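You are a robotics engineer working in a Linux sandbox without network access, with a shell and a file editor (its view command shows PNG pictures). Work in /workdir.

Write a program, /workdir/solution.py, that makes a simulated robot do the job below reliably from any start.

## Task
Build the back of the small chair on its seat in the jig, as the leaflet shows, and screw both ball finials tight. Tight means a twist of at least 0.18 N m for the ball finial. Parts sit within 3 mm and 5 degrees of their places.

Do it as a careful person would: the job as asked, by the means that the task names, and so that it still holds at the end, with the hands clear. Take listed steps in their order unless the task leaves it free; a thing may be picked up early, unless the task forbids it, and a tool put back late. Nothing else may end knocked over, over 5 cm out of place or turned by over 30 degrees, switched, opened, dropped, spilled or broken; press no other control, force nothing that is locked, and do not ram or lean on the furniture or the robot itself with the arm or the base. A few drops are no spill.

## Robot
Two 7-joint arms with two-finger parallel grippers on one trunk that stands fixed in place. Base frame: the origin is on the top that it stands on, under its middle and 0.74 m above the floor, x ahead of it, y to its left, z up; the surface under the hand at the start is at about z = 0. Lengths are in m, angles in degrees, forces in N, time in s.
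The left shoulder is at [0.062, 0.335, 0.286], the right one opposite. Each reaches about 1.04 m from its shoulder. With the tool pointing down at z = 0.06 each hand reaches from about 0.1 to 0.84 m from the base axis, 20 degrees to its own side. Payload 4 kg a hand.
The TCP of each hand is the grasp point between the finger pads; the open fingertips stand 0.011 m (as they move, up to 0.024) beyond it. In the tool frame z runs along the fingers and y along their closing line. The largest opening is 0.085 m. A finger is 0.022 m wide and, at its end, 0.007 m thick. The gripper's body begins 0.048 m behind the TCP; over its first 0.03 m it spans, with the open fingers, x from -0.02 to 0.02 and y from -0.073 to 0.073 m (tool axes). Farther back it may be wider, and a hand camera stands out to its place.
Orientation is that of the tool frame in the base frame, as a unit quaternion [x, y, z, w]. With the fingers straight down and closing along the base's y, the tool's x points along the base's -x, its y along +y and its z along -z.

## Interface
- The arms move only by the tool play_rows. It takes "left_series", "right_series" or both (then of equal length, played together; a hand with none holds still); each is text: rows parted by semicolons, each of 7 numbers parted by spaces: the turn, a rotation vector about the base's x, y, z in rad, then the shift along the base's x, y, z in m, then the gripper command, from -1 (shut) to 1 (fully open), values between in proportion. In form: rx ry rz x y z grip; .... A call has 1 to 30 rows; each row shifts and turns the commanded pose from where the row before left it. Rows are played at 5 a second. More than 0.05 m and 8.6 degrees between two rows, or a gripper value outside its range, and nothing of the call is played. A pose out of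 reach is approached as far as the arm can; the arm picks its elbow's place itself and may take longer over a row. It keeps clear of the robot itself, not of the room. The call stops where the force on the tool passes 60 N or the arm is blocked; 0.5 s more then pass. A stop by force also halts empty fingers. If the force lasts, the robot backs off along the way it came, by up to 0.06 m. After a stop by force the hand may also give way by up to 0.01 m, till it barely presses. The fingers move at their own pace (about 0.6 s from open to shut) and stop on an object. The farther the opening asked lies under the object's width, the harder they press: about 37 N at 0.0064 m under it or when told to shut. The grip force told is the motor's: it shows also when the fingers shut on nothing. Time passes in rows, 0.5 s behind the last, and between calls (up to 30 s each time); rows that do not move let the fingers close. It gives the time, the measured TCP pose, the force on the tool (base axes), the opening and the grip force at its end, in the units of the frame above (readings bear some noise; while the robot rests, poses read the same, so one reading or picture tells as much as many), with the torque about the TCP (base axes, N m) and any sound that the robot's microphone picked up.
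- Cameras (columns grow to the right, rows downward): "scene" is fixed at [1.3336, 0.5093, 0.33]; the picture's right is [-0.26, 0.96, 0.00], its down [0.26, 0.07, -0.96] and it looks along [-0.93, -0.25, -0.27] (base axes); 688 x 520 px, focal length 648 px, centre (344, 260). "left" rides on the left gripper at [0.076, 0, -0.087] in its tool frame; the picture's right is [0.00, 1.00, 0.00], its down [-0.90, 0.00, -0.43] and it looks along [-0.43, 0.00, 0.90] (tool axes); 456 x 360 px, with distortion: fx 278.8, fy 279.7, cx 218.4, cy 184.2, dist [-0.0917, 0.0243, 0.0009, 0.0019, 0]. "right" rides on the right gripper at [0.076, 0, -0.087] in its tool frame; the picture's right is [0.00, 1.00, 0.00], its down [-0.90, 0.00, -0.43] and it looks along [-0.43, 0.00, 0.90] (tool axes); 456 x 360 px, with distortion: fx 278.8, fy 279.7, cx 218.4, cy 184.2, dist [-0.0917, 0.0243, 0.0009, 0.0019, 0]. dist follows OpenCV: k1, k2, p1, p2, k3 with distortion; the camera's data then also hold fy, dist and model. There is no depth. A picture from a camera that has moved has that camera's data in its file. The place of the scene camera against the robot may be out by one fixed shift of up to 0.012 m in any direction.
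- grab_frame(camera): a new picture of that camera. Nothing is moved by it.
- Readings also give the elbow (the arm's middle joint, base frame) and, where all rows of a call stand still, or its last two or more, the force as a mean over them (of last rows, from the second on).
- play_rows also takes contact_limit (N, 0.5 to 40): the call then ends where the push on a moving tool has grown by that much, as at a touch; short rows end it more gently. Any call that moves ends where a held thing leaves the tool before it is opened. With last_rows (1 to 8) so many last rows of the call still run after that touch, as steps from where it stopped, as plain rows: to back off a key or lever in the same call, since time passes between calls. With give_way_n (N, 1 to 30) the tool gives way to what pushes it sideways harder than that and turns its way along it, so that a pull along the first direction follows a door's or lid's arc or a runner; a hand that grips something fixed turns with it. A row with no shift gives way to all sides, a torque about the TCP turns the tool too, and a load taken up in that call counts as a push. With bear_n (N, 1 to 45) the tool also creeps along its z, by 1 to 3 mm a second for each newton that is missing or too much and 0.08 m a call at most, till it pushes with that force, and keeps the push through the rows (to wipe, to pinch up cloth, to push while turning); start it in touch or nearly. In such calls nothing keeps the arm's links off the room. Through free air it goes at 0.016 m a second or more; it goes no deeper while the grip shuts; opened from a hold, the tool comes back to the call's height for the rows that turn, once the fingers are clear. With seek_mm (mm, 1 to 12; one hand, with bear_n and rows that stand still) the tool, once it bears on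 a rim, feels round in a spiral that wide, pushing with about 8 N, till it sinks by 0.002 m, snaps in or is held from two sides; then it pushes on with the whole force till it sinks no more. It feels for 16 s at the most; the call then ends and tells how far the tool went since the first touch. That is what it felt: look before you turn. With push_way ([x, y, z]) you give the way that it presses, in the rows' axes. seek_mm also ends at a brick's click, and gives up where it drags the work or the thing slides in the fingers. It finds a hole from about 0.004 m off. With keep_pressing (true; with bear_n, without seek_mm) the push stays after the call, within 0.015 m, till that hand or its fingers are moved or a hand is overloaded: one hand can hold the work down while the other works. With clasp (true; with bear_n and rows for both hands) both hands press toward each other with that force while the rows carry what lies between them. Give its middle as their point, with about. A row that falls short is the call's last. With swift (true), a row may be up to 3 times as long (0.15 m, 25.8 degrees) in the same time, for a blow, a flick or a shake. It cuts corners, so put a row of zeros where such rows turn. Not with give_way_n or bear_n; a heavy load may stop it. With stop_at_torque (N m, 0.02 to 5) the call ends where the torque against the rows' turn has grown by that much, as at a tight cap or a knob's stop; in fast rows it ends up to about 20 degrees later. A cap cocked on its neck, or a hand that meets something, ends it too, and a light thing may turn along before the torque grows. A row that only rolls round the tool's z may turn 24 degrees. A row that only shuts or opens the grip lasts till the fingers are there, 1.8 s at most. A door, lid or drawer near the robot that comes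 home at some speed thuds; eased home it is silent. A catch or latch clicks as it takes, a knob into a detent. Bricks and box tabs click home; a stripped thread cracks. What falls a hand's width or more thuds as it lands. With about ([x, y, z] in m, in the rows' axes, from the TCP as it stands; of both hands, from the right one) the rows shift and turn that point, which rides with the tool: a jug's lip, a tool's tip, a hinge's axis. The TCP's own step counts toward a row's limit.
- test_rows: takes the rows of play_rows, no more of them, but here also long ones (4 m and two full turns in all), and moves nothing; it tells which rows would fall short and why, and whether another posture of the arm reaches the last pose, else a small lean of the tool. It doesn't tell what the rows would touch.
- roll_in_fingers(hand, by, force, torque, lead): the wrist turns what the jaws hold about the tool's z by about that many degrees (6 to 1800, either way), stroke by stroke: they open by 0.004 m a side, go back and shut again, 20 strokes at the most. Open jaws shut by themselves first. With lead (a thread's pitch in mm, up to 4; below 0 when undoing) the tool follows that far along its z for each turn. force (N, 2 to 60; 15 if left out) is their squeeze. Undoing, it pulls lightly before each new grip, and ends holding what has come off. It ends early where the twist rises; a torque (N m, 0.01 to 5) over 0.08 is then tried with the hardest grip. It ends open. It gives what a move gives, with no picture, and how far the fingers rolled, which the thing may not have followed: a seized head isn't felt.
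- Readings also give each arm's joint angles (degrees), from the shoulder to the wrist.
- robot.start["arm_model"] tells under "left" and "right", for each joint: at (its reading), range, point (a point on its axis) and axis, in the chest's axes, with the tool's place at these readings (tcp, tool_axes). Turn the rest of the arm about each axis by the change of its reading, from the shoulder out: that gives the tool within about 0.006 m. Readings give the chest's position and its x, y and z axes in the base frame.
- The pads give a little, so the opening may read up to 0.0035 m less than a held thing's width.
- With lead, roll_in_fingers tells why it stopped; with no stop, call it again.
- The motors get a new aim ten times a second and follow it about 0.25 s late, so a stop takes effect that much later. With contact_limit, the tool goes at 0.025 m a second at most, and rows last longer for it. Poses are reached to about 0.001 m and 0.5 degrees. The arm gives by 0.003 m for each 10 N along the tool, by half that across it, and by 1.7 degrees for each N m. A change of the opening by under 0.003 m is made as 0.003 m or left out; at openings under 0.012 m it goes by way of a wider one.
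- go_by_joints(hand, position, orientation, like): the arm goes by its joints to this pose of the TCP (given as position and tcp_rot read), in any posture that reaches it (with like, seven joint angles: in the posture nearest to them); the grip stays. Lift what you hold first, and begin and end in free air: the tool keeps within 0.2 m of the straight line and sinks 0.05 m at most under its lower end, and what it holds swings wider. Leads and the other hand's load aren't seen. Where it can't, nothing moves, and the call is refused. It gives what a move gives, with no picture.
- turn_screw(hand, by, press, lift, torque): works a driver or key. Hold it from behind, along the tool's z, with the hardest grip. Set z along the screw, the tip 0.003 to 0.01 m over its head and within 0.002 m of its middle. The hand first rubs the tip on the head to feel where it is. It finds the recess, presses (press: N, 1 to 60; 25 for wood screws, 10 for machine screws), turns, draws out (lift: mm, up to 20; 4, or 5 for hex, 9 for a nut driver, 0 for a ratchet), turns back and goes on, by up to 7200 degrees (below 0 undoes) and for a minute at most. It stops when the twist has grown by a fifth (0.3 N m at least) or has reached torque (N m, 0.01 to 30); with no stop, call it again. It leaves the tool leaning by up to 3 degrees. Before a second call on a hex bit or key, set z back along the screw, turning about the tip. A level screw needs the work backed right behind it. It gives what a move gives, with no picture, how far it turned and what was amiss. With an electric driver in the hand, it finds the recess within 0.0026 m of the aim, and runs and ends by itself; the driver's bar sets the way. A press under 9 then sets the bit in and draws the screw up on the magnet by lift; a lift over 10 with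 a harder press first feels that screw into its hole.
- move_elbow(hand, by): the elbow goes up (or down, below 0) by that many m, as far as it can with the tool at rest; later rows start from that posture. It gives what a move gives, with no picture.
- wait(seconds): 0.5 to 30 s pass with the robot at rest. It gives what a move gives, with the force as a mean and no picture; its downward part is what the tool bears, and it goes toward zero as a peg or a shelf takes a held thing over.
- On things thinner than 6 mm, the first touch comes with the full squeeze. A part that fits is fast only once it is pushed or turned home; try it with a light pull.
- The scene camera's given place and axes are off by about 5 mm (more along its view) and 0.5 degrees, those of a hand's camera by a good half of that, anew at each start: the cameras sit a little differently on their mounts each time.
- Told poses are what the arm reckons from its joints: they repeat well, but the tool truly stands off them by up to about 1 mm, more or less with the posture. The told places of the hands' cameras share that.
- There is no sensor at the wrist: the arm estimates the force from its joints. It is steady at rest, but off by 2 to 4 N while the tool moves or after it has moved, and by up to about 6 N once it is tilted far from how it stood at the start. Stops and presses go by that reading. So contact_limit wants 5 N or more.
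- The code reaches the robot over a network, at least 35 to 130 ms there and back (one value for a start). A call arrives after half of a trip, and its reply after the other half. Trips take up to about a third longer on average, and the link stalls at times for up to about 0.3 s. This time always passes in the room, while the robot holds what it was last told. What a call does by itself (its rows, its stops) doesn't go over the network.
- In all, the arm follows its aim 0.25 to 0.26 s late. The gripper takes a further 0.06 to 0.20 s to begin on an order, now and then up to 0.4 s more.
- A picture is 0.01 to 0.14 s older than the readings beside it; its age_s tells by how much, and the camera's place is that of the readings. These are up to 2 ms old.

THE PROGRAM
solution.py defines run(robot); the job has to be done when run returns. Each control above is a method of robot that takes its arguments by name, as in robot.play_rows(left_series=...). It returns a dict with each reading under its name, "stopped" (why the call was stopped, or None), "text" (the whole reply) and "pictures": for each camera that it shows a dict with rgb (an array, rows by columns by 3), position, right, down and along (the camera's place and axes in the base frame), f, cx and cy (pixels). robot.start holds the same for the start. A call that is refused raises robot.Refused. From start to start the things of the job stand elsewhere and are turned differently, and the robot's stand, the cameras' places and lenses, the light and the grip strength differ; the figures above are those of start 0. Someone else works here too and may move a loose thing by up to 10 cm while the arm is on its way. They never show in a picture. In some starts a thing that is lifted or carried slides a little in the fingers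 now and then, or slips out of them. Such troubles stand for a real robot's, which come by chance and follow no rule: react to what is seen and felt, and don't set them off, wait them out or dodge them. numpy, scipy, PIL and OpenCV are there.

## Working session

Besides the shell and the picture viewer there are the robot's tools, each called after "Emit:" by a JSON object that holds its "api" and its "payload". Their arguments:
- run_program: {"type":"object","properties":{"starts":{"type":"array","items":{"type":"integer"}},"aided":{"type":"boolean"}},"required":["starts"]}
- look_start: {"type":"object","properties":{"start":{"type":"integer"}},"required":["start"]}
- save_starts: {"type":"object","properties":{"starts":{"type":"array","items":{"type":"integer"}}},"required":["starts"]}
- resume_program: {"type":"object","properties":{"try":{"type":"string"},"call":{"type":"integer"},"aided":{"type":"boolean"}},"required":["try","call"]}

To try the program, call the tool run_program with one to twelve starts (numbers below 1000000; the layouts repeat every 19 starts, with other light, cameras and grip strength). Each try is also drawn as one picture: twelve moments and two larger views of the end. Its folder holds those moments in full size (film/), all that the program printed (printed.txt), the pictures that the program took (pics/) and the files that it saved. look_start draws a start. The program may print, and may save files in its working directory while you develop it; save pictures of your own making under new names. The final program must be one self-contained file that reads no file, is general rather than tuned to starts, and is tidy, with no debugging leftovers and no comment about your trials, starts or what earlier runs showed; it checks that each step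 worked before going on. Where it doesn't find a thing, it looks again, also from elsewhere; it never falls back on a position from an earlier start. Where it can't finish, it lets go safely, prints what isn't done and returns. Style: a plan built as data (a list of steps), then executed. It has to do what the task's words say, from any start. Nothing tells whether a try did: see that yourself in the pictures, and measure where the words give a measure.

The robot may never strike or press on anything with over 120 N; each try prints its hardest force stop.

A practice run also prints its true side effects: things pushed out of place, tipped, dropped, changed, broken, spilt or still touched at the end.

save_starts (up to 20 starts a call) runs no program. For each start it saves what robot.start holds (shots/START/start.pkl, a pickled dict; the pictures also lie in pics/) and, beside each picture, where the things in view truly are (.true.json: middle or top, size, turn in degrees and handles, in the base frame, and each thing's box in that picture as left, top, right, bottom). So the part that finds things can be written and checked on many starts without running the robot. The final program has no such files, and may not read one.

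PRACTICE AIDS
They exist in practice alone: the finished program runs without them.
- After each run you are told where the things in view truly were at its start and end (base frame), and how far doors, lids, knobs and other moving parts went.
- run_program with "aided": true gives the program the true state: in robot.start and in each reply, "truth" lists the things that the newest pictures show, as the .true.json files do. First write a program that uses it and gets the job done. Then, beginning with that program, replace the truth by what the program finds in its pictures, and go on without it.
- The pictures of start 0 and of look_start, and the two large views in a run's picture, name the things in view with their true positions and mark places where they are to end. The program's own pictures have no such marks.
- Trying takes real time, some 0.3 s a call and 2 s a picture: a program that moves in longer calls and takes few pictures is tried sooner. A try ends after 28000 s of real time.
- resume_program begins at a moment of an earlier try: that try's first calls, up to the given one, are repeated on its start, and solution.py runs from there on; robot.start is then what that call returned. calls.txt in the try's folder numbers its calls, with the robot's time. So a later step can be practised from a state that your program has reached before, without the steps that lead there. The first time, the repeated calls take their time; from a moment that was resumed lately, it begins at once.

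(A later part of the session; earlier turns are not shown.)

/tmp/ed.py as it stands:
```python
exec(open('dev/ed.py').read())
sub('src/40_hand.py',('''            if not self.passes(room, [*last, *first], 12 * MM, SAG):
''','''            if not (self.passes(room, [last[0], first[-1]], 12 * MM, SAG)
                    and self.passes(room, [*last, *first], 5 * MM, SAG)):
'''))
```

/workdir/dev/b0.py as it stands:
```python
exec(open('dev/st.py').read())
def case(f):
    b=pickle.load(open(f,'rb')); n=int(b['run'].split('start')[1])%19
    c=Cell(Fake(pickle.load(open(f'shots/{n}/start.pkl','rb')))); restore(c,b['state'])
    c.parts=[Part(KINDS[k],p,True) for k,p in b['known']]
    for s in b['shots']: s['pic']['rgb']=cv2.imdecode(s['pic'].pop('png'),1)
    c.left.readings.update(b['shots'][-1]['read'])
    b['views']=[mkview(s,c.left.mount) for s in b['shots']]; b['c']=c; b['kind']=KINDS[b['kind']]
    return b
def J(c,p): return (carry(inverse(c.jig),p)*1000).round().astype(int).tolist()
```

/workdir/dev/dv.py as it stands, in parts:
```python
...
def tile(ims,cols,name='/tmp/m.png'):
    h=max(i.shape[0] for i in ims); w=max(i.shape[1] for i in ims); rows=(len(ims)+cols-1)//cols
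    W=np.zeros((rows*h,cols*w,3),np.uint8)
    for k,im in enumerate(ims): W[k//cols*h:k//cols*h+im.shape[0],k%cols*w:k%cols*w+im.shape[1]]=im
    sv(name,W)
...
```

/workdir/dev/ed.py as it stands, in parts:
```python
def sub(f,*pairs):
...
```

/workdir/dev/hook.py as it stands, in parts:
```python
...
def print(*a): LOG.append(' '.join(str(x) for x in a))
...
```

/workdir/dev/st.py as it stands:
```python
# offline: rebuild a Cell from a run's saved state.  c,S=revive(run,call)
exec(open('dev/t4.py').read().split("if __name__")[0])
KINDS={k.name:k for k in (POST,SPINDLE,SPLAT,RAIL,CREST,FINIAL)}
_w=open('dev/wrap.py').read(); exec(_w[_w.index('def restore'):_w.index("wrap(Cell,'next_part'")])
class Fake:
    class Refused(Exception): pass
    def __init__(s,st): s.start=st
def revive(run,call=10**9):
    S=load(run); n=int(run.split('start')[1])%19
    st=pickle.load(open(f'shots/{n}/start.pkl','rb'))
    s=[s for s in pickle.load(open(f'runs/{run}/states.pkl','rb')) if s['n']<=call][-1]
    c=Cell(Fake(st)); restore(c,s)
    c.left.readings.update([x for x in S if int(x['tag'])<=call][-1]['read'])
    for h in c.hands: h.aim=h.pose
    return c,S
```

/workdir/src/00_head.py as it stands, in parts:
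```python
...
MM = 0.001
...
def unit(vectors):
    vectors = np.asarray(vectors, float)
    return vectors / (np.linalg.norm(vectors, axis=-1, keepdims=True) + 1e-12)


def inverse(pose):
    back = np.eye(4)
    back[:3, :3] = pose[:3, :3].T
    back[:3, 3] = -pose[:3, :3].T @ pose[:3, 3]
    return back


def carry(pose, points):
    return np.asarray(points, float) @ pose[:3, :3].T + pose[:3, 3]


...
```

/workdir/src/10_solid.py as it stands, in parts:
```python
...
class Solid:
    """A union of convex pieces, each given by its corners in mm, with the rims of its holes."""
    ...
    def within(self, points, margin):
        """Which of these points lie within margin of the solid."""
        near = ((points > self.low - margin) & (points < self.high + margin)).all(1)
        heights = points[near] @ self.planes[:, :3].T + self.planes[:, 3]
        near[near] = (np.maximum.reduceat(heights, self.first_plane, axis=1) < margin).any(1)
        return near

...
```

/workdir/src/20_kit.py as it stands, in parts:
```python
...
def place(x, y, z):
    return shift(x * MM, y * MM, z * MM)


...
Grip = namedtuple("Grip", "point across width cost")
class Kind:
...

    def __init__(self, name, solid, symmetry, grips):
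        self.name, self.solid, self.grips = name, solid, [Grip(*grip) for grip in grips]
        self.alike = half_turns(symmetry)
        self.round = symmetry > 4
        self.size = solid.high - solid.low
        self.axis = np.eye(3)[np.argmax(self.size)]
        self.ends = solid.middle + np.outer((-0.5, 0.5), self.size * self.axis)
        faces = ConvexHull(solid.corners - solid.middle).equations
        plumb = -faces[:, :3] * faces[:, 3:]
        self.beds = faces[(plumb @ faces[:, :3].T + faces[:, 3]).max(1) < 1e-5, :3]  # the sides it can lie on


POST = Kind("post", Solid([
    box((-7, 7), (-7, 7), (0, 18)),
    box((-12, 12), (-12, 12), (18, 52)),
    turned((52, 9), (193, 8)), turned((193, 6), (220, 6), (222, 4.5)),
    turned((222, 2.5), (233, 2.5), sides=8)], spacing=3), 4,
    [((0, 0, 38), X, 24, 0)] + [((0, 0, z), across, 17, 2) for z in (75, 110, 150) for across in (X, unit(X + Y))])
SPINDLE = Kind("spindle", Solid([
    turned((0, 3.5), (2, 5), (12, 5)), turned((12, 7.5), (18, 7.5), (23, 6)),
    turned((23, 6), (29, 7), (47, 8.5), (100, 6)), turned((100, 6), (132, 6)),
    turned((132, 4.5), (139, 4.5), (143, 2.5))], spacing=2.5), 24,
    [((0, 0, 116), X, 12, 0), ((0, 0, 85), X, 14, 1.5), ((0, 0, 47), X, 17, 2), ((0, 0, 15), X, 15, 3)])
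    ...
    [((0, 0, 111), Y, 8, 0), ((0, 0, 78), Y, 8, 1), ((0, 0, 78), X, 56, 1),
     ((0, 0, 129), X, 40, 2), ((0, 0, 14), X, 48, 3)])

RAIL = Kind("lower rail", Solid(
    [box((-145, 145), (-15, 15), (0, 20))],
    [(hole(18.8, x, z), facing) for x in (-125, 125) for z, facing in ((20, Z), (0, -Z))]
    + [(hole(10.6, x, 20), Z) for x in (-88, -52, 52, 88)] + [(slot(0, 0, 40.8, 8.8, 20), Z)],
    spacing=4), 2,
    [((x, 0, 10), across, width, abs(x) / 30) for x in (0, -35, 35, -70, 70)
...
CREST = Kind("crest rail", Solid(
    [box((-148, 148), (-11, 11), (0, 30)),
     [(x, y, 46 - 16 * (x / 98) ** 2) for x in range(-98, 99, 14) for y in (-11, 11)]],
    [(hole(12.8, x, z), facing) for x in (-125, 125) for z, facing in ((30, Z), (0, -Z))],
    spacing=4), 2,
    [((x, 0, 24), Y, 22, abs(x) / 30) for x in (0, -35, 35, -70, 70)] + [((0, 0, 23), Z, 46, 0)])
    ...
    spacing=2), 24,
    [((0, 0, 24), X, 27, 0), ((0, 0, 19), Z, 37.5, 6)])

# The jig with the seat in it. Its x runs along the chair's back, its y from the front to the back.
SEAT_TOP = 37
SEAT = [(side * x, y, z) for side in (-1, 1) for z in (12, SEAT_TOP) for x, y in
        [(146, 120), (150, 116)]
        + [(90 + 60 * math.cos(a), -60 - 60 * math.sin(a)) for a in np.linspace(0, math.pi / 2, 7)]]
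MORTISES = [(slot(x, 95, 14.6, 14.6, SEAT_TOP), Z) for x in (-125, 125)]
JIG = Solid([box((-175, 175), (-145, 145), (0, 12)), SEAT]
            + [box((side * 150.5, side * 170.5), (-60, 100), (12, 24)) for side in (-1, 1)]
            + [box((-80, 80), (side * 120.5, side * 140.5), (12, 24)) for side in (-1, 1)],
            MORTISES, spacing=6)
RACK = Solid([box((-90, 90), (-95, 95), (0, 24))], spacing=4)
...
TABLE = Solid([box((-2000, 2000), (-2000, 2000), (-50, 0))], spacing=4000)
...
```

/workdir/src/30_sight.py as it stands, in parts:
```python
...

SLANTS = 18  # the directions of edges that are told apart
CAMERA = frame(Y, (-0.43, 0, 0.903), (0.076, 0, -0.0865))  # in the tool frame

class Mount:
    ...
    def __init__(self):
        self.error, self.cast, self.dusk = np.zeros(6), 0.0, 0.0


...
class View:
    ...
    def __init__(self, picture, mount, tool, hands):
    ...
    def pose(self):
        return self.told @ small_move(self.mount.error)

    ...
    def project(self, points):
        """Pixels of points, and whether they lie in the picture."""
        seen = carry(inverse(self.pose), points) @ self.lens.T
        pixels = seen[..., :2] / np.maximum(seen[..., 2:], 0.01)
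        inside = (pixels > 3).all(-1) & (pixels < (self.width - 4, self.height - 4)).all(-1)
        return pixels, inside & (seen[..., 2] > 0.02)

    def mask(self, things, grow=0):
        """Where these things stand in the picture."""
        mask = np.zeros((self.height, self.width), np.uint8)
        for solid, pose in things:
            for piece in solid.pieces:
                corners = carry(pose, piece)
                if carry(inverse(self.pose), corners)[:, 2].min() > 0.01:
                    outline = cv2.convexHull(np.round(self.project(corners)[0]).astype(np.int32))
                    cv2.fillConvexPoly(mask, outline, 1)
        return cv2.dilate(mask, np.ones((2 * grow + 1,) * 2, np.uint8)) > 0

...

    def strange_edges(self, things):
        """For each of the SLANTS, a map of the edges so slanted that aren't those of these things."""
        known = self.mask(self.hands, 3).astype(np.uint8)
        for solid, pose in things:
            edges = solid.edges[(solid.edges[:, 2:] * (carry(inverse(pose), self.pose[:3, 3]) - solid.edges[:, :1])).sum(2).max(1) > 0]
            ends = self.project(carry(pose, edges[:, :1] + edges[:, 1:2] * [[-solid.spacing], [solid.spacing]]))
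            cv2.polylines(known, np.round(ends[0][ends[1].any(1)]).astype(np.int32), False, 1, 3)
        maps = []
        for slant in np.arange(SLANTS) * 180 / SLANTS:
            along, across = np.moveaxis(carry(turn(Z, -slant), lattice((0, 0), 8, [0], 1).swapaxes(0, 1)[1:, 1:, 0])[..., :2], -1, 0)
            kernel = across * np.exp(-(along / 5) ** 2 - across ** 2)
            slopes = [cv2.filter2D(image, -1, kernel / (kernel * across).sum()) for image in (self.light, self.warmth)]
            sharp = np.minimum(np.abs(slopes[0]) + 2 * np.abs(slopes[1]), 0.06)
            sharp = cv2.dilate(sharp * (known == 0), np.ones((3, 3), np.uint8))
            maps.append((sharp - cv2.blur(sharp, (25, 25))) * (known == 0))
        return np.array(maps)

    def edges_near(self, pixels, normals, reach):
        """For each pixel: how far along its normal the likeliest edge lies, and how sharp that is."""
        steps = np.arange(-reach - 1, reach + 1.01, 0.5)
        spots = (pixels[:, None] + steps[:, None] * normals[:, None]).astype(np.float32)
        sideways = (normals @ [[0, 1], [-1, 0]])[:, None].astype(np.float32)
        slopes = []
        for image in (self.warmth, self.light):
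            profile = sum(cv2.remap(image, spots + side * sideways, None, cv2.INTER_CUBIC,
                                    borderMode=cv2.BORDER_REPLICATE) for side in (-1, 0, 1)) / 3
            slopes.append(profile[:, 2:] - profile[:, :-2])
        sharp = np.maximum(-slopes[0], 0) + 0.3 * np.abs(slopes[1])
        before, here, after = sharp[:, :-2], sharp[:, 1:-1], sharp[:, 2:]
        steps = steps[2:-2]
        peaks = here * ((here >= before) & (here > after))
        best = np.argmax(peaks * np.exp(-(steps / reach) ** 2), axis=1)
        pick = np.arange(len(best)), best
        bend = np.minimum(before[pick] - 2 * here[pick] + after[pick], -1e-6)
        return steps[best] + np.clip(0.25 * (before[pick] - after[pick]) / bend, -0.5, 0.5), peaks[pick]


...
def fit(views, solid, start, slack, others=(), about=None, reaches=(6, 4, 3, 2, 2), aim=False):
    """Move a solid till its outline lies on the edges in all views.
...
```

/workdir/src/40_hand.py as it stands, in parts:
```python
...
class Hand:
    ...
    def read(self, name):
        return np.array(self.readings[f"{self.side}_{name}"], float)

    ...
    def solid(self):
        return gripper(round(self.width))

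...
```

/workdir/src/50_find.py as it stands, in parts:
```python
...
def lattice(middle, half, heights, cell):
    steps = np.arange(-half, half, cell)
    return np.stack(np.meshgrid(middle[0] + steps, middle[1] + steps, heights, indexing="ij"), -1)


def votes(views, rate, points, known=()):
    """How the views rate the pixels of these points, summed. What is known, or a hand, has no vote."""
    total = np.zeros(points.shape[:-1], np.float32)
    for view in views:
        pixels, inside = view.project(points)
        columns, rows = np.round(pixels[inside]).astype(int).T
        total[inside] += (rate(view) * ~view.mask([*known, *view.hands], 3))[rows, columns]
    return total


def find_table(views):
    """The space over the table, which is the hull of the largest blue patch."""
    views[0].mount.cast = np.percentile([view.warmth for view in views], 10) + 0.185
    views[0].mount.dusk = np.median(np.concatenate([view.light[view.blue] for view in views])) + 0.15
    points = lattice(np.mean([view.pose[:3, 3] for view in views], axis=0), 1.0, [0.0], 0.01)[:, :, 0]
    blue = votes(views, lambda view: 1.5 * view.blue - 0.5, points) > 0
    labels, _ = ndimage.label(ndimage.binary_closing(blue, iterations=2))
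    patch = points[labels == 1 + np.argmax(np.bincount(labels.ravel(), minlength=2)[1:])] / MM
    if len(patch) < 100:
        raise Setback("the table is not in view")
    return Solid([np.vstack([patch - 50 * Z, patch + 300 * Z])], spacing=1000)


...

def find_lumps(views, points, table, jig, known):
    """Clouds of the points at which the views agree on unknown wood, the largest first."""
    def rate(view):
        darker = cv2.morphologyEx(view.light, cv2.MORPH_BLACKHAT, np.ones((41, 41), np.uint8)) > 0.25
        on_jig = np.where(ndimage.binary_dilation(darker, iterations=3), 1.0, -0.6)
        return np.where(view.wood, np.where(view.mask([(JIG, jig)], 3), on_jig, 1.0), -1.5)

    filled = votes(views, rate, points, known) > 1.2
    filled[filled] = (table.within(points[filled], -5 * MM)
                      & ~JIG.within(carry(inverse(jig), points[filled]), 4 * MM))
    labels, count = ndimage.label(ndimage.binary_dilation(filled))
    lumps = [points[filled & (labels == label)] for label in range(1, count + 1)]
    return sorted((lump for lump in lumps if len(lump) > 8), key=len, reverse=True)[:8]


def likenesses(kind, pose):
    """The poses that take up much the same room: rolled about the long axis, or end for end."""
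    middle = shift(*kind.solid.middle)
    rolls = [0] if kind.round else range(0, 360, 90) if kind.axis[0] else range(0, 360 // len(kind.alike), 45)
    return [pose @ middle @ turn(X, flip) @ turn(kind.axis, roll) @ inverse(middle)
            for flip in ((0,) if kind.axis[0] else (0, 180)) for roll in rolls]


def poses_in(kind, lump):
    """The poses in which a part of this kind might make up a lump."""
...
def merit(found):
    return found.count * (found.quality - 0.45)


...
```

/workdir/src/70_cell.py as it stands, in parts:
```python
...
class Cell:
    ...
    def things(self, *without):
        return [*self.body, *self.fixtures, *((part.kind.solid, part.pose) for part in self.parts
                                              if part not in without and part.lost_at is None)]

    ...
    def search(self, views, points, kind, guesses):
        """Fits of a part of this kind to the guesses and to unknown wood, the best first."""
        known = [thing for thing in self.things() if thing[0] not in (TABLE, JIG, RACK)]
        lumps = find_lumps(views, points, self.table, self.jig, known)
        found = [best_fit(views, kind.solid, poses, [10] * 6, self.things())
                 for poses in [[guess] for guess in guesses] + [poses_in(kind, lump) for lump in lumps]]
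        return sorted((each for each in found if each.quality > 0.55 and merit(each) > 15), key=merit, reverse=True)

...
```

View /tmp/m.png

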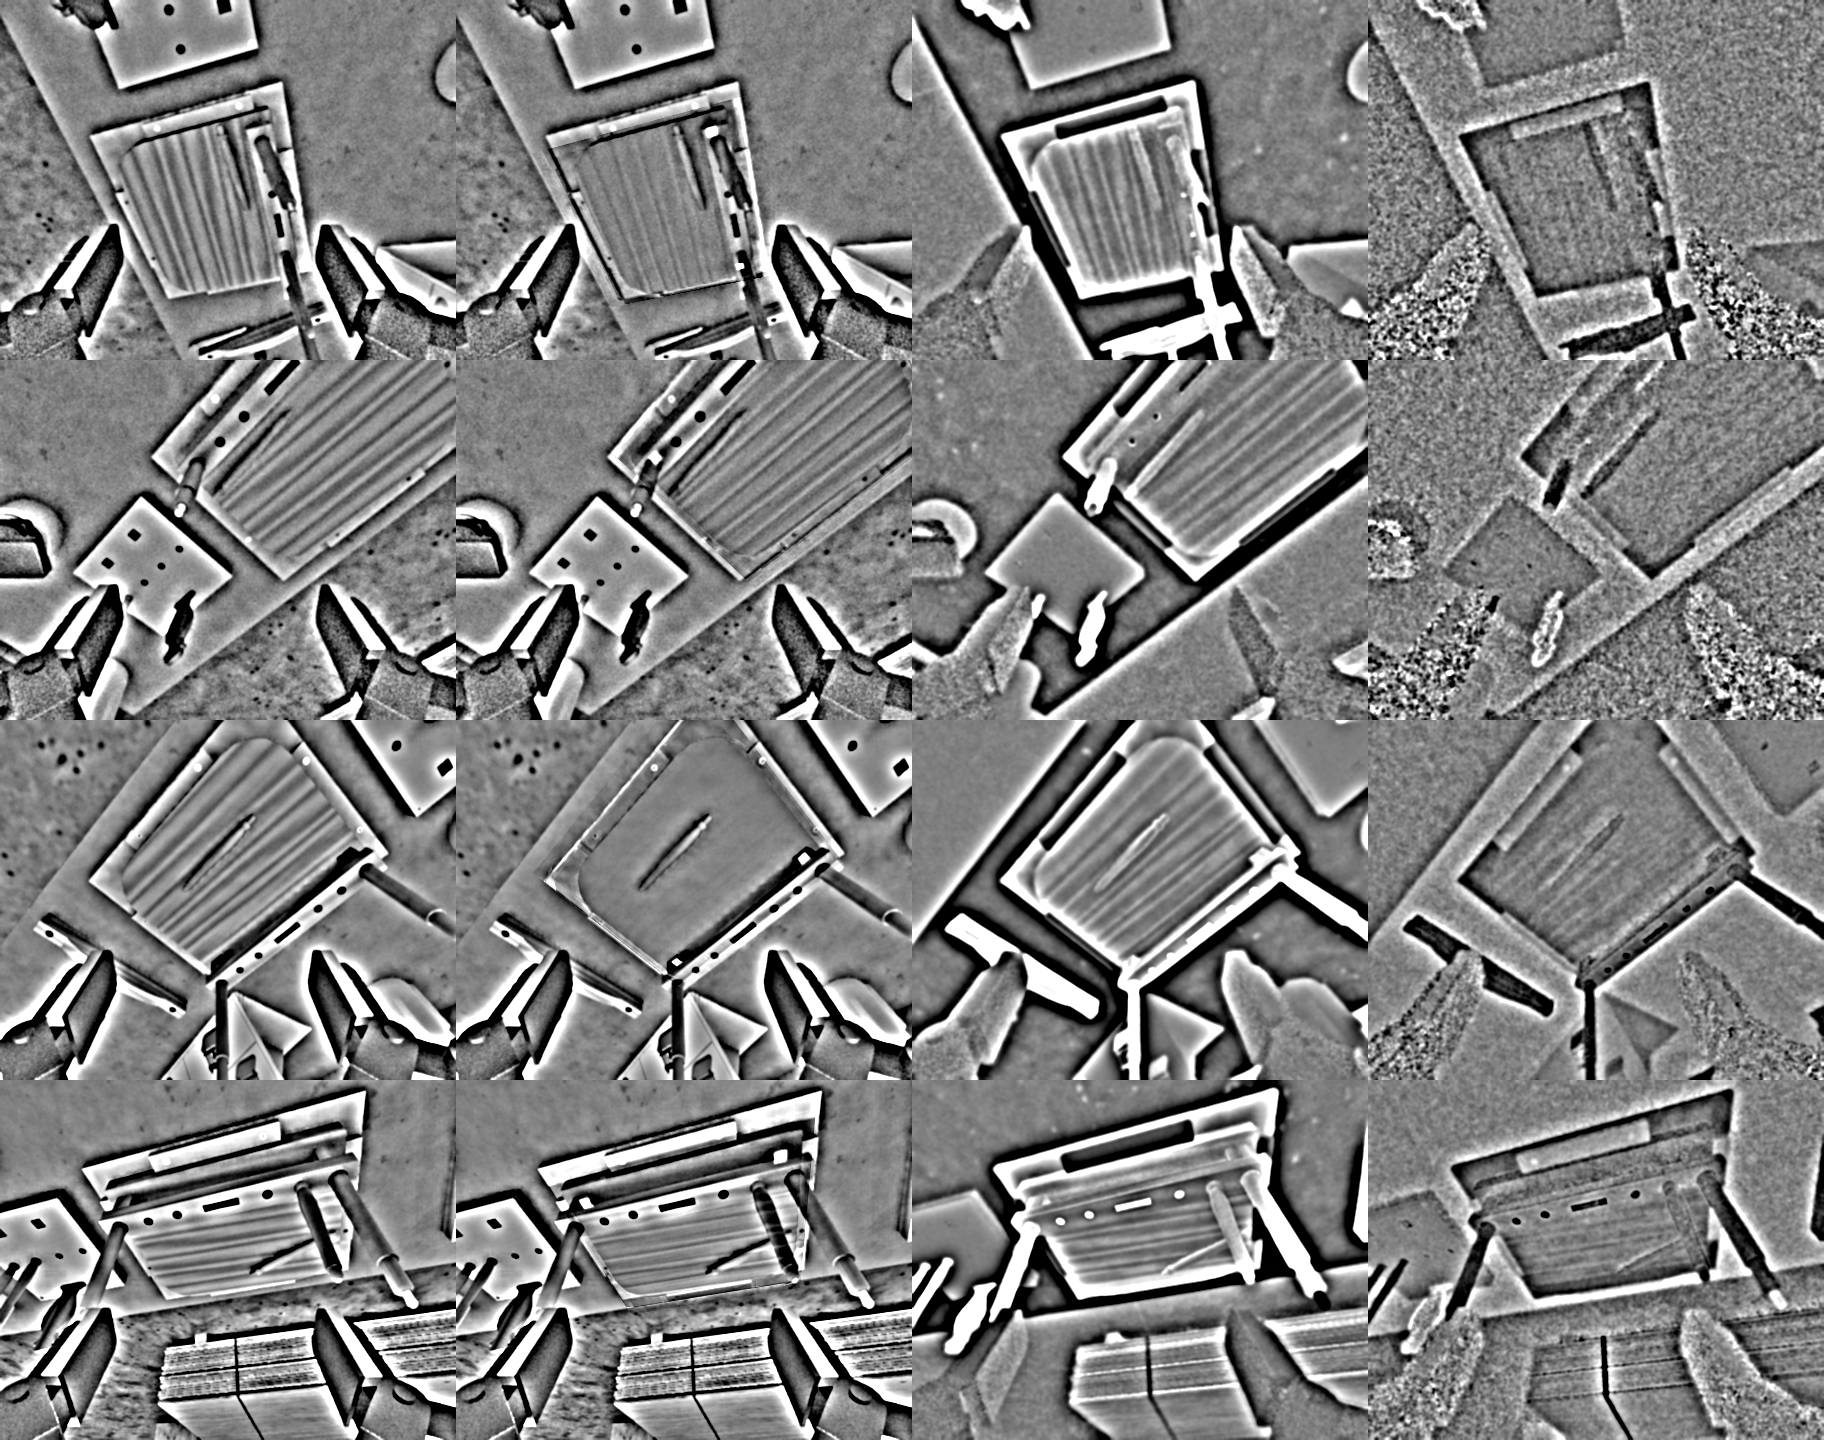

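```bash
cd /workdir; cat > /tmp/rod.py <<'EOF'
SEATTOP=Solid([[(x,y,z) for x,y,zz in SEAT if zz>30 for z in (36,37)]])
P=dict(kr=0.5,kl=0.0,cap=0.04,off=0.7,sig=1.2)
def find_rods(views, kind, jig, known, N=150000):
    random = np.random.default_rng(len(views))
    length, thick = kind.size.max(), np.sort(kind.size)[:2].mean()
    maps = []
    for view in views:
        open_ = ~view.mask([*known, *view.hands], 2) & (~view.mask([(JIG, jig)], 2) | (cv2.erode(view.mask([(SEATTOP, jig)]).astype(np.uint8), np.ones((5, 5), np.uint8)) > 0))
        open_[[0, -1]] = open_[:, [0, -1]] = False
        maps.append((cv2.GaussianBlur(view.warmth - P['kr'] * view.redness + P['kl'] * view.light, (0, 0), P['sig']), open_, view.wood))
    shares = np.linspace(0.08, 0.92, 8)[:, None]
    def rate(ends):
        total = np.zeros(len(ends))
        for view, (image, open_, wood) in zip(views, maps):
            first, last = view.project(ends)[0].swapaxes(0, 1)
            size = view.lens[0, 0] / np.maximum(carry(inverse(view.pose), ends.mean(1))[:, 2], 0.1)
            aside = unit(last - first) @ [[0, 1], [-1, 0]] * (P['off'] * thick * size + 1)[:, None]
            at = [tuple(np.clip(np.round(first[:, None] + side * aside[:, None] + shares * (last - first)[:, None]).astype(int), 0, (view.width - 1, view.height - 1)).T[::-1]) for side in (0, 1, -1)]
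            ridge = np.clip(image[at[0]] - np.maximum(image[at[1]], image[at[2]]), -P['cap'], P['cap'])
            total += (np.where(wood[at[0]], ridge, -2 * P['cap']) * open_[at[0]]).mean(0) * np.minimum(np.linalg.norm(last - first, axis=1) / (size * length), 1)
        return total / P['cap']
    low = np.column_stack([random.uniform(-0.22, 0.22, N), random.uniform(-0.19, 0.19, N), random.choice([0,0.012,0.024,0.037,0.037,0.037,0.08,0.091], N) + thick/2])
    low = carry(jig, low)
    way = random.normal(size=(N, 3)); way[:, 2] = np.abs(way[:, 2]) * random.choice([0, 0.3, 1, 3], N)
    middle, way = low + unit(way) * length / 2, unit(way)
    for keep, jitter in ((1500, 0.005), (300, 0.003), (100, 0.0015), (100, 0)):
        ends = middle[:, None] + way[:, None] * [[-length / 2], [length / 2]]
        score = rate(ends)
        best = np.argsort(-score)[:keep]
        if not jitter: break
        k = 30000 // keep
        middle, way = np.repeat(middle[best], k, 0), np.repeat(way[best], k, 0)
        middle = middle + jitter * (random.normal(size=middle.shape) + 3 * way * random.normal(size=(len(way), 1)))
        way = unit(way + random.normal(size=way.shape) * jitter * 2 / length)
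    return ends[best], score[best]
EOF
cat > /tmp/e4.py <<'EOF'
exec(open('dev/b0.py').read()); exec(open('/tmp/rod.py').read())
P.update(eval(sys.argv[1]))
for f in '53_0314 54_0195 54_0231 54_0355 57_0263 57_0809 58_0328 58_0563 60_0619 62_0298 63_0396 66_0189 53_0474'.split():
    b=case(f'bench/031_start{f}.pkl'); c=b['c']; t0=time.time()
    ends,sc=find_rods(b['views'],b['kind'],c.jig,[t for t in c.things() if t[0] not in(TABLE,JIG,RACK)])
    print(f,[J(c,np.array(t['centre'])) for t in b['loose']],'->',J(c,ends[0].mean(0)),sc[[0,-1]].round(3),'%.1fs'%(time.time()-t0))
EOF
python3 /tmp/e4.py "{}" > /tmp/o1 & python3 /tmp/e4.py "dict(kl=0.1)" > /tmp/o2; wait; cat /tmp/o1; cut -d'>' -f2 /tmp/o2
```

```text
53_0314 [[-77, 51, 45]] -> [-75, 49, 50] [3.02 2.94] 2.0s
54_0195 [[-77, 9, 45]] -> [-80, 11, 34] [3.81 3.74] 1.9s
54_0231 [[-60, 5, 45]] -> [-56, 5, 32] [3.17 3.02] 1.5s
54_0355 [[72, -51, 45]] -> [69, -51, 34] [3.07 2.97] 1.7s
57_0263 [[105, 17, 68]] -> [104, 16, 68] [2.73 2.64] 1.6s
57_0809 [[114, -46, 109], [256, 135, 8]] -> [114, -46, 111] [2.33 2.29] 1.6s
58_0328 [[48, 16, 68]] -> [49, 18, 64] [3.09 2.96] 2.0s
58_0563 [[112, 11, 45], [48, 16, 68]] -> [47, 7, 62] [2.38 2.14] 1.6s
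60_0619 [[-95, 130, 64]] -> [-72, -82, 39] [1.81 1.71] 1.4s
62_0298 [[1, -40, 45]] -> [-6, -40, 35] [3.59 3.52] 1.5s
63_0396 [[166, -129, 19]] -> [158, -132, 23] [2.47 2.32] 1.9s
66_0189 [[103, 121, 80]] -> [63, -94, 36] [1.8  1.71] 2.0s
53_0474 [[-107, 118, 82], [-77, 51, 45]] -> [-72, 51, 40] [2.83 2.74] 1.7s
 [-70, 50, 43] [2.82 2.79] 1.9s
 [-75, 11, 39] [3.21 3.07] 1.9s
 [-70, 10, 56] [2.48 2.36] 1.7s
 [64, -50, 43] [2.32 2.23] 1.7s
 [104, 17, 68] [2.73 2.67] 1.9s
 [114, -46, 110] [2.3  2.25] 1.8s
 [47, 14, 69] [3.08 3.03] 1.5s
 [115, 15, 39] [2.68 2.6 ] 1.8s
 [-73, -81, 40] [1.11 1.03] 1.8s
 [-6, -38, 41] [3.01 2.89] 1.7s
 [158, -130, 26] [2.49 2.34] 1.5s
 [64, -95, 34] [0.97 0.9 ] 1.6s
 [-74, 50, 52] [2.72 2.66] 1.8s
```

```bash
cd /workdir; python3 - <<'EOF'
exec(open('dev/ed.py').read())
sub('src/30_sight.py',
("SLANTS = 18  # the directions of edges that are told apart\n",""),
(("    def strange_edges(","    def edges_near("),""),
("""        return cv2.dilate(mask, np.ones((2 * grow + 1,) * 2, np.uint8)) > 0""",
"""        return (cv2.erode if grow < 0 else cv2.dilate)(mask, np.ones((2 * abs(grow) + 1,) * 2, np.uint8)) > 0"""))
sub('src/20_kit.py',
("""    def __init__(self, name, solid, symmetry, grips):
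        self.name, self.solid, self.grips = name, solid, [Grip(*grip) for grip in grips]
""","""    def __init__(self, name, solid, symmetry, grips, dark=False):
        self.name, self.solid, self.dark, self.grips = name, solid, dark, [Grip(*grip) for grip in grips]
"""),
("((0, 0, 14), X, 48, 3)])","((0, 0, 14), X, 48, 3)], dark=True)"),
("((0, 0, 19), Z, 37.5, 6)])","((0, 0, 19), Z, 37.5, 6)], dark=True)"),
("""MORTISES = ""","""SEAT_FACE = Solid([[(x, y, SEAT_TOP + (z - SEAT_TOP) / 100) for x, y, z in SEAT]], spacing=1000)
MORTISES = """))
sub('src/50_find.py',
(("def votes(","def find_table"),'''def votes(views, rate, points):
    """How the views rate the pixels of these points, summed. A hand has no vote."""
    total = np.zeros(points.shape[:-1], np.float32)
    for view in views:
        pixels, inside = view.project(points)
        columns, rows = np.round(pixels[inside]).astype(int).T
        total[inside] += (rate(view) * ~view.mask(view.hands, 3))[rows, columns]
    return total


'''),
(("def find_lumps(","def likenesses"),'''def find_lumps(views, kind, points, table, jig, known):
    """Clouds of the points at which the views agree on unknown wood of this kind's colour, the largest first."""
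    def rate(view):
        shows = view.dark_wood if kind.dark else view.wood & ~view.dark_wood
        rating = np.where(shows, 1.0, -1.5) * ~view.mask(known, 3)
        if kind.dark:
            return np.where(shows & ~view.mask([thing for thing in known if thing[0] not in LIGHT], 3), 1.0, rating)
        return np.where(view.mask([(JIG, jig)], 3), np.minimum(rating, -0.3 * np.abs(rating)), rating)

    filled = votes(views, rate, points) > 1.2
    filled[filled] = (table.within(points[filled], -5 * MM)
                      & ~JIG.within(carry(inverse(jig), points[filled]), 2 * MM))
    labels, count = ndimage.label(ndimage.binary_dilation(filled))
    lumps = [points[filled & (labels == label)] for label in range(1, count + 1)]
    return sorted((lump for lump in lumps if len(lump) > 8), key=len, reverse=True)[:8]


def find_rods(views, kind, jig, known):
    """The ends of a long light part about the jig: lines that all views show warmer than what lies beside them."""
    length, thickness = kind.size.max(), np.sort(kind.size)[:2].mean()
    maps = [(cv2.GaussianBlur(view.warmth - 0.5 * view.redness + 0.1 * view.light, (0, 0), 1.2), view.wood,
             ~view.mask([*known, *view.hands], 2) & (~view.mask([(JIG, jig)], 2) | view.mask([(SEAT_FACE, jig)], -2)))
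            for view in views]

    def rate(rods):
        total = np.zeros(len(rods))
        for view, (tint, wood, unknown) in zip(views, maps):
            first, last = view.project(rods)[0].swapaxes(0, 1)
            scale = view.lens[0, 0] / np.maximum(carry(inverse(view.pose), rods.mean(1))[:, 2], 0.1)
            aside = unit(last - first) @ [[0, 1], [-1, 0]] * (0.7 * thickness * scale + 1)[:, None]
            line = np.linspace(first, last, 17)[1::2]
            on, left, right = (tuple(np.clip(np.round(line + side * aside).astype(int), 0, (view.width - 1, view.height - 1)).T[::-1])
                               for side in (0, 1, -1))
            ridge = np.where(wood[on], np.clip((tint[on] - np.maximum(tint[left], tint[right])) / 0.04, -1, 1), -2)
            inside = (on[0] % (view.height - 1) > 0) & (on[1] % (view.width - 1) > 0)
            total += (ridge * unknown[on] * inside).mean(1) * np.linalg.norm(last - first, axis=1) / (scale * length)
        return total

    random, count = np.random.default_rng(len(views)), 200000
    feet = np.column_stack([random.uniform((-220, -190), (220, 190), (count, 2)),
                            random.choice([0, 12, 24, *[SEAT_TOP] * 4, 80, 91], count)]) * MM + thickness / 2 * Z
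    ways = np.column_stack([random.normal(size=(count, 2)), random.choice([0, 0.3, 1, 3], count) * random.random(count)])
    for kept, jitter in ((1500, 5 * MM), (300, 3 * MM), (60, 1.5 * MM), (3, 0)):
        rods = np.stack([feet, feet + length * unit(ways)], 1)
        rods = rods[~JIG.within(feet, 0) & ~JIG.within(rods.mean(1), 0)]
        rods = rods[np.argsort(-rate(carry(jig, rods)))]
        firsts = np.unique(np.round(rods.mean(1) / (0.03 - 4 * jitter)), axis=0, return_index=True)[1]
        rods = rods[np.sort(firsts)[:kept]]
        feet, ways = (np.repeat(each, 30000 // kept, axis=0) for each in (rods[:, 0], unit(rods[:, 1] - rods[:, 0])))
        feet += jitter * (random.normal(size=feet.shape) + 3 * ways * random.normal(size=(len(ways), 1))) * (1, 1, 0)
        ways += 2 * jitter / length * random.normal(size=ways.shape)
    return list(carry(jig, rods))


'''))
sub('src/20_kit.py',("# The jig with the seat","LIGHT = [kind.solid for kind in (POST, SPINDLE, RAIL, CREST)]\n\n# The jig with the seat"))
sub('src/70_cell.py',
("""        lumps = find_lumps(views, points, self.table, self.jig, known)
""","""        lumps = find_lumps(views, kind, points, self.table, self.jig, known)
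        if guesses and not kind.dark:
            lumps += find_rods(views, kind, self.jig, known)
"""))
EOF
cat > dev/b1.py <<'EOF'
exec(open('dev/b0.py').read())
k,m=int(sys.argv[1]),int(sys.argv[2]); pat=sys.argv[3] if len(sys.argv)>3 else ''
for f in sorted(glob.glob(f'bench/*{pat}*.pkl'))[k::m]:
    b=case(f); c=b['c']; t0=time.time(); kind=b['kind']
    if not b['loose']: continue
    C=np.array([t['centre'] for t in b['loose']])
    if len(b['views'])==4:
        A=sum(np.eye(3)-np.outer(v.pose[:3,2],v.pose[:3,2]) for v in b['views']); spot=np.linalg.solve(A,sum((np.eye(3)-np.outer(v.pose[:3,2],v.pose[:3,2]))@v.pose[:3,3] for v in b['views']))
        pts=lattice(spot,0.3,np.arange(0.004,0.28 if kind.dark else 0.15,0.004),4*MM)
    else: pts=lattice(c.table.middle,max(c.table.high-c.table.middle),np.arange(0.005,0.06,0.005),5*MM)
    F=c.search(b['views'],pts,kind,[c.jig@place(0,0,-100)])
    d=[np.linalg.norm(C-carry(x.pose,kind.solid.middle),axis=1).min()*1000 for x in F]
    print('OK ' if d and d[0]<7 else 'ok2' if min(d[:2]+[99])<12 else 'BAD',f[6:-4],kind.name,len(b['views']),[(J(c,p),t['tilt']) for p,t in zip(C,b['loose'])],['q%.2f m%.0f d%.0f'%(x.quality,merit(x),e) for x,e in zip(F[:3],d)],'%.0fs'%(time.time()-t0),flush=True)
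EOF
export OMP_NUM_THREADS=1; (timeout 570 python3 dev/b1.py 0 2 > /tmp/o1 2>&1 & timeout 570 python3 dev/b1.py 1 2 > /tmp/o2 2>&1; wait); cat /tmp/o1 /tmp/o2 | cut -c1-3 | sort | uniq -c; cat /tmp/o1 /tmp/o2 | grep -v '^OK' | sort -k2 | cut -c1-190
```

```text
     58 BAD
    201 OK 
      1 ok2
BAD 029_start14_0144 lower rail 4 [([240, 58, 10], 0)] ['q0.92 m124 d242'] 3s
BAD 029_start14_0174 lower rail 10 [([240, 58, 10], 0)] ['q0.61 m60 d250', 'q0.60 m54 d250', 'q0.56 m48 d238'] 6s
BAD 029_start14_0186 lower rail 4 [([240, 58, 10], 0)] ['q0.81 m80 d276'] 4s
BAD 029_start14_0227 lower rail 10 [([240, 58, 10], 0)] ['q0.63 m62 d252', 'q0.62 m57 d252', 'q0.55 m48 d229'] 6s
BAD 029_start14_0242 lower rail 4 [([240, 58, 10], 0)] ['q0.62 m33 d198'] 5s
BAD 029_start14_0275 lower rail 10 [([240, 58, 10], 0)] ['q0.64 m66 d251', 'q0.60 m61 d224'] 6s
BAD 029_start14_0290 lower rail 4 [([240, 58, 10], 0)] [] 5s
BAD 029_start14_0323 lower rail 10 [([240, 58, 10], 0)] ['q0.61 m45 d221'] 6s
BAD 029_start14_0338 lower rail 4 [([240, 58, 10], 0)] ['q0.59 m26 d186'] 5s
BAD 029_start14_0379 lower rail 10 [([240, 58, 10], 0)] ['q0.73 m75 d228', 'q0.57 m63 d256'] 6s
BAD 029_start14_0394 lower rail 4 [([240, 58, 10], 0)] ['q0.94 m89 d241'] 3s
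BAD 029_start14_0424 lower rail 10 [([240, 58, 10], 0)] ['q0.62 m79 d233', 'q0.57 m64 d259', 'q0.64 m63 d252'] 6s
BAD 029_start14_0436 lower rail 4 [([240, 58, 10], 0)] [] 5s
BAD 029_start14_0469 lower rail 10 [([240, 58, 10], 0)] ['q0.78 m103 d249', 'q0.78 m103 d249', 'q0.78 m102 d249'] 6s
BAD 029_start14_0484 lower rail 4 [([240, 58, 10], 0)] ['q0.88 m114 d248', 'q0.86 m75 d222'] 3s
BAD 029_start14_0514 lower rail 10 [([240, 58, 10], 0)] ['q0.75 m94 d250', 'q0.58 m33 d214'] 6s
BAD 029_start3_0212 spindle 4 [([383, -196, -732], 92)] [] 2s
BAD 029_start3_0242 spindle 10 [([383, -196, -732], 92)] [] 7s
BAD 029_start3_0257 spindle 4 [([383, -196, -732], 92)] [] 2s
BAD 029_start3_0287 spindle 10 [([383, -196, -732], 92)] [] 6s
BAD 029_start3_0302 spindle 4 [([383, -196, -732], 92)] [] 3s
BAD 029_start3_0332 spindle 10 [([383, -196, -732], 92)] [] 7s
BAD 029_start3_0347 spindle 4 [([383, -196, -732], 92)] ['q0.66 m18 d928'] 3s
BAD 029_start3_0378 spindle 10 [([383, -196, -732], 92)] [] 5s
BAD 029_start3_0393 spindle 4 [([383, -196, -732], 92)] [] 3s
BAD 029_start3_0426 spindle 10 [([383, -196, -732], 92)] [] 5s
BAD 029_start3_0444 spindle 4 [([383, -196, -732], 92)] [] 3s
BAD 029_start3_0477 spindle 10 [([383, -196, -732], 92)] [] 5s
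BAD 029_start3_0495 spindle 4 [([383, -196, -732], 92)] [] 3s
BAD 029_start3_0528 spindle 10 [([383, -196, -732], 92)] ['q0.55 m27 d1029'] 8s
BAD 031_start52_0835 splat 4 [([-106, 48, 41], 90)] [] 3s
BAD 031_start52_0889 splat 4 [([-106, 48, 41], 90)] [] 3s
BAD 031_start53_0195 spindle 4 [([323, -85, 8], 92)] [] 3s
BAD 031_start53_0314 spindle 4 [([-77, 51, 45], 92)] ['q0.63 m99 d15', 'q0.63 m94 d13', 'q0.61 m85 d9'] 2s
ok2 031_start53_0350 spindle 10 [([-77, 51, 45], 92)] ['q0.65 m111 d9', 'q0.62 m105 d7', 'q0.63 m85 d8'] 5s
BAD 031_start53_1030 finial 10 [([-96, 100, 258], 73)] [] 3s
BAD 031_start53_1057 finial 4 [([-96, 100, 258], 73)] [] 1s
BAD 031_start53_1091 finial 10 [([-96, 100, 258], 73)] [] 1s
BAD 031_start54_0431 spindle 4 [([52, 95, 151], 0)] [] 2s
BAD 031_start57_1088 splat 10 [([14, 43, 75], 61)] ['q0.56 m45 d18'] 2s
BAD 031_start57_1694 splat 10 [([-6, 130, 64], 29)] ['q0.63 m46 d38'] 5s
BAD 031_start58_0674 splat 4 [([-271, -40, 96], 0)] [] 1s
BAD 031_start58_0717 splat 10 [([-271, -40, 96], 0)] ['q0.68 m62 d105'] 5s
BAD 031_start60_0619 spindle 4 [([-95, 130, 64], 30)] [] 3s
BAD 031_start60_0649 spindle 10 [([-95, 130, 64], 30)] [] 5s
BAD 031_start60_1090 finial 4 [([551, -1170, -727], 90)] [] 1s
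BAD 031_start62_0423 spindle 4 [([-204, -37, 8], 92)] ['q0.70 m70 d20', 'q0.71 m57 d14', 'q0.62 m36 d35'] 3s
BAD 031_start63_0649 splat 4 [([-3, 8, 41], 90)] [] 1s
BAD 031_start63_0840 splat 4 [([7, 97, 95], 90)] [] 2s
BAD 031_start63_0873 splat 10 [([7, 97, 95], 90)] [] 3s
BAD 031_start65_0432 splat 4 [([0, 94, 151], 0)] [] 3s
BAD 031_start65_0462 splat 10 [([0, 94, 151], 0)] [] 15s
BAD 031_start66_0189 spindle 4 [([103, 121, 80], 21)] [] 3s
BAD 031_start66_0219 spindle 10 [([103, 121, 80], 21)] [] 6s
BAD 031_start66_0234 spindle 4 [([103, 121, 80], 21)] ['q0.59 m29 d296'] 3s
BAD 031_start66_0270 spindle 4 [([103, 121, 80], 21)] [] 3s
BAD 031_start66_0303 spindle 10 [([103, 121, 80], 21)] [] 6s
BAD 031_start66_0805 spindle 4 [([-99, 95, 155], 10), ([102, 122, 80], 22)] ['q0.56 m30 d243'] 3s
BAD 031_start66_0835 spindle 10 [([-99, 95, 155], 10), ([102, 122, 80], 22)] [] 6s
```

```bash
cd /workdir; cat > /tmp/e7.py <<'EOF'
exec(open('dev/b0.py').read())
ims=[]
for f in sys.argv[1:]:
    b=case(f'bench/{f}.pkl'); c=b['c']; kind=b['kind']; C=np.array(b['loose'][0]['centre'])
    known=[t for t in c.things() if t[0] not in(TABLE,JIG,RACK)]
    L=find_lumps(b['views'],kind,lattice(C,0.3,np.arange(0.004,0.28,0.004),4*MM),c.table,c.jig,known)
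    print(f,J(c,C),[(len(l),J(c,l.mean(0)),len(poses_in(kind,l))) for l in L[:4]])
    for l in L[:1]:
        print(['%.2f/%d/%.0f'%(x.quality,x.count,1000*np.linalg.norm(carry(x.pose,kind.solid.middle)-C)) for x in (fit(b['views'],kind.solid,p,[10]*6,c.things(),None,(9,6,4,3,2,2)) for p in poses_in(kind,l))])
    for v in b['views']:
        im=v.rgb.copy(); im[v.dark_wood]=(255,0,0)
        for l in L[:3]:
            px,ins=v.project(l[::3]); px=px[ins].astype(int); im[px[:,1],px[:,0]]=(0,255,0)
        ims.append(im)
tile(ims,4)
EOF
python3 /tmp/e7.py 031_start52_0835 031_start63_0649 031_start63_0840 031_start53_1057
```

```text
031_start52_0835 [-106, 48, 41] [(3398, [-94, 53, 69], 24)]
['0.22/407/37', '0.29/409/35', '0.28/402/37', '0.28/367/32', '0.28/396/41', '0.26/407/32', '0.29/382/36', '0.29/430/39', '0.26/399/58', '0.23/421/47', '0.31/410/52', '0.22/389/61', '0.24/366/49', '0.24/370/60', '0.27/421/51', '0.25/423/46', '0.30/386/24', '0.31/399/23', '0.29/411/21', '0.33/384/20', '0.35/374/14', '0.37/372/17', '0.30/358/22', '0.28/359/18']
031_start63_0649 [-3, 8, 41] [(3217, [1, 21, 69], 0)]
[]
031_start63_0840 [7, 97, 95] [(6891, [5, 94, 89], 8)]
['0.36/430/7', '0.34/413/7', '0.27/385/7', '0.30/393/9', '0.29/432/6', '0.28/421/7', '0.26/395/9', '0.26/366/10']
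031_start53_1057 [-96, 100, 258] [(783, [-88, 94, 243], 0)]
[]
```

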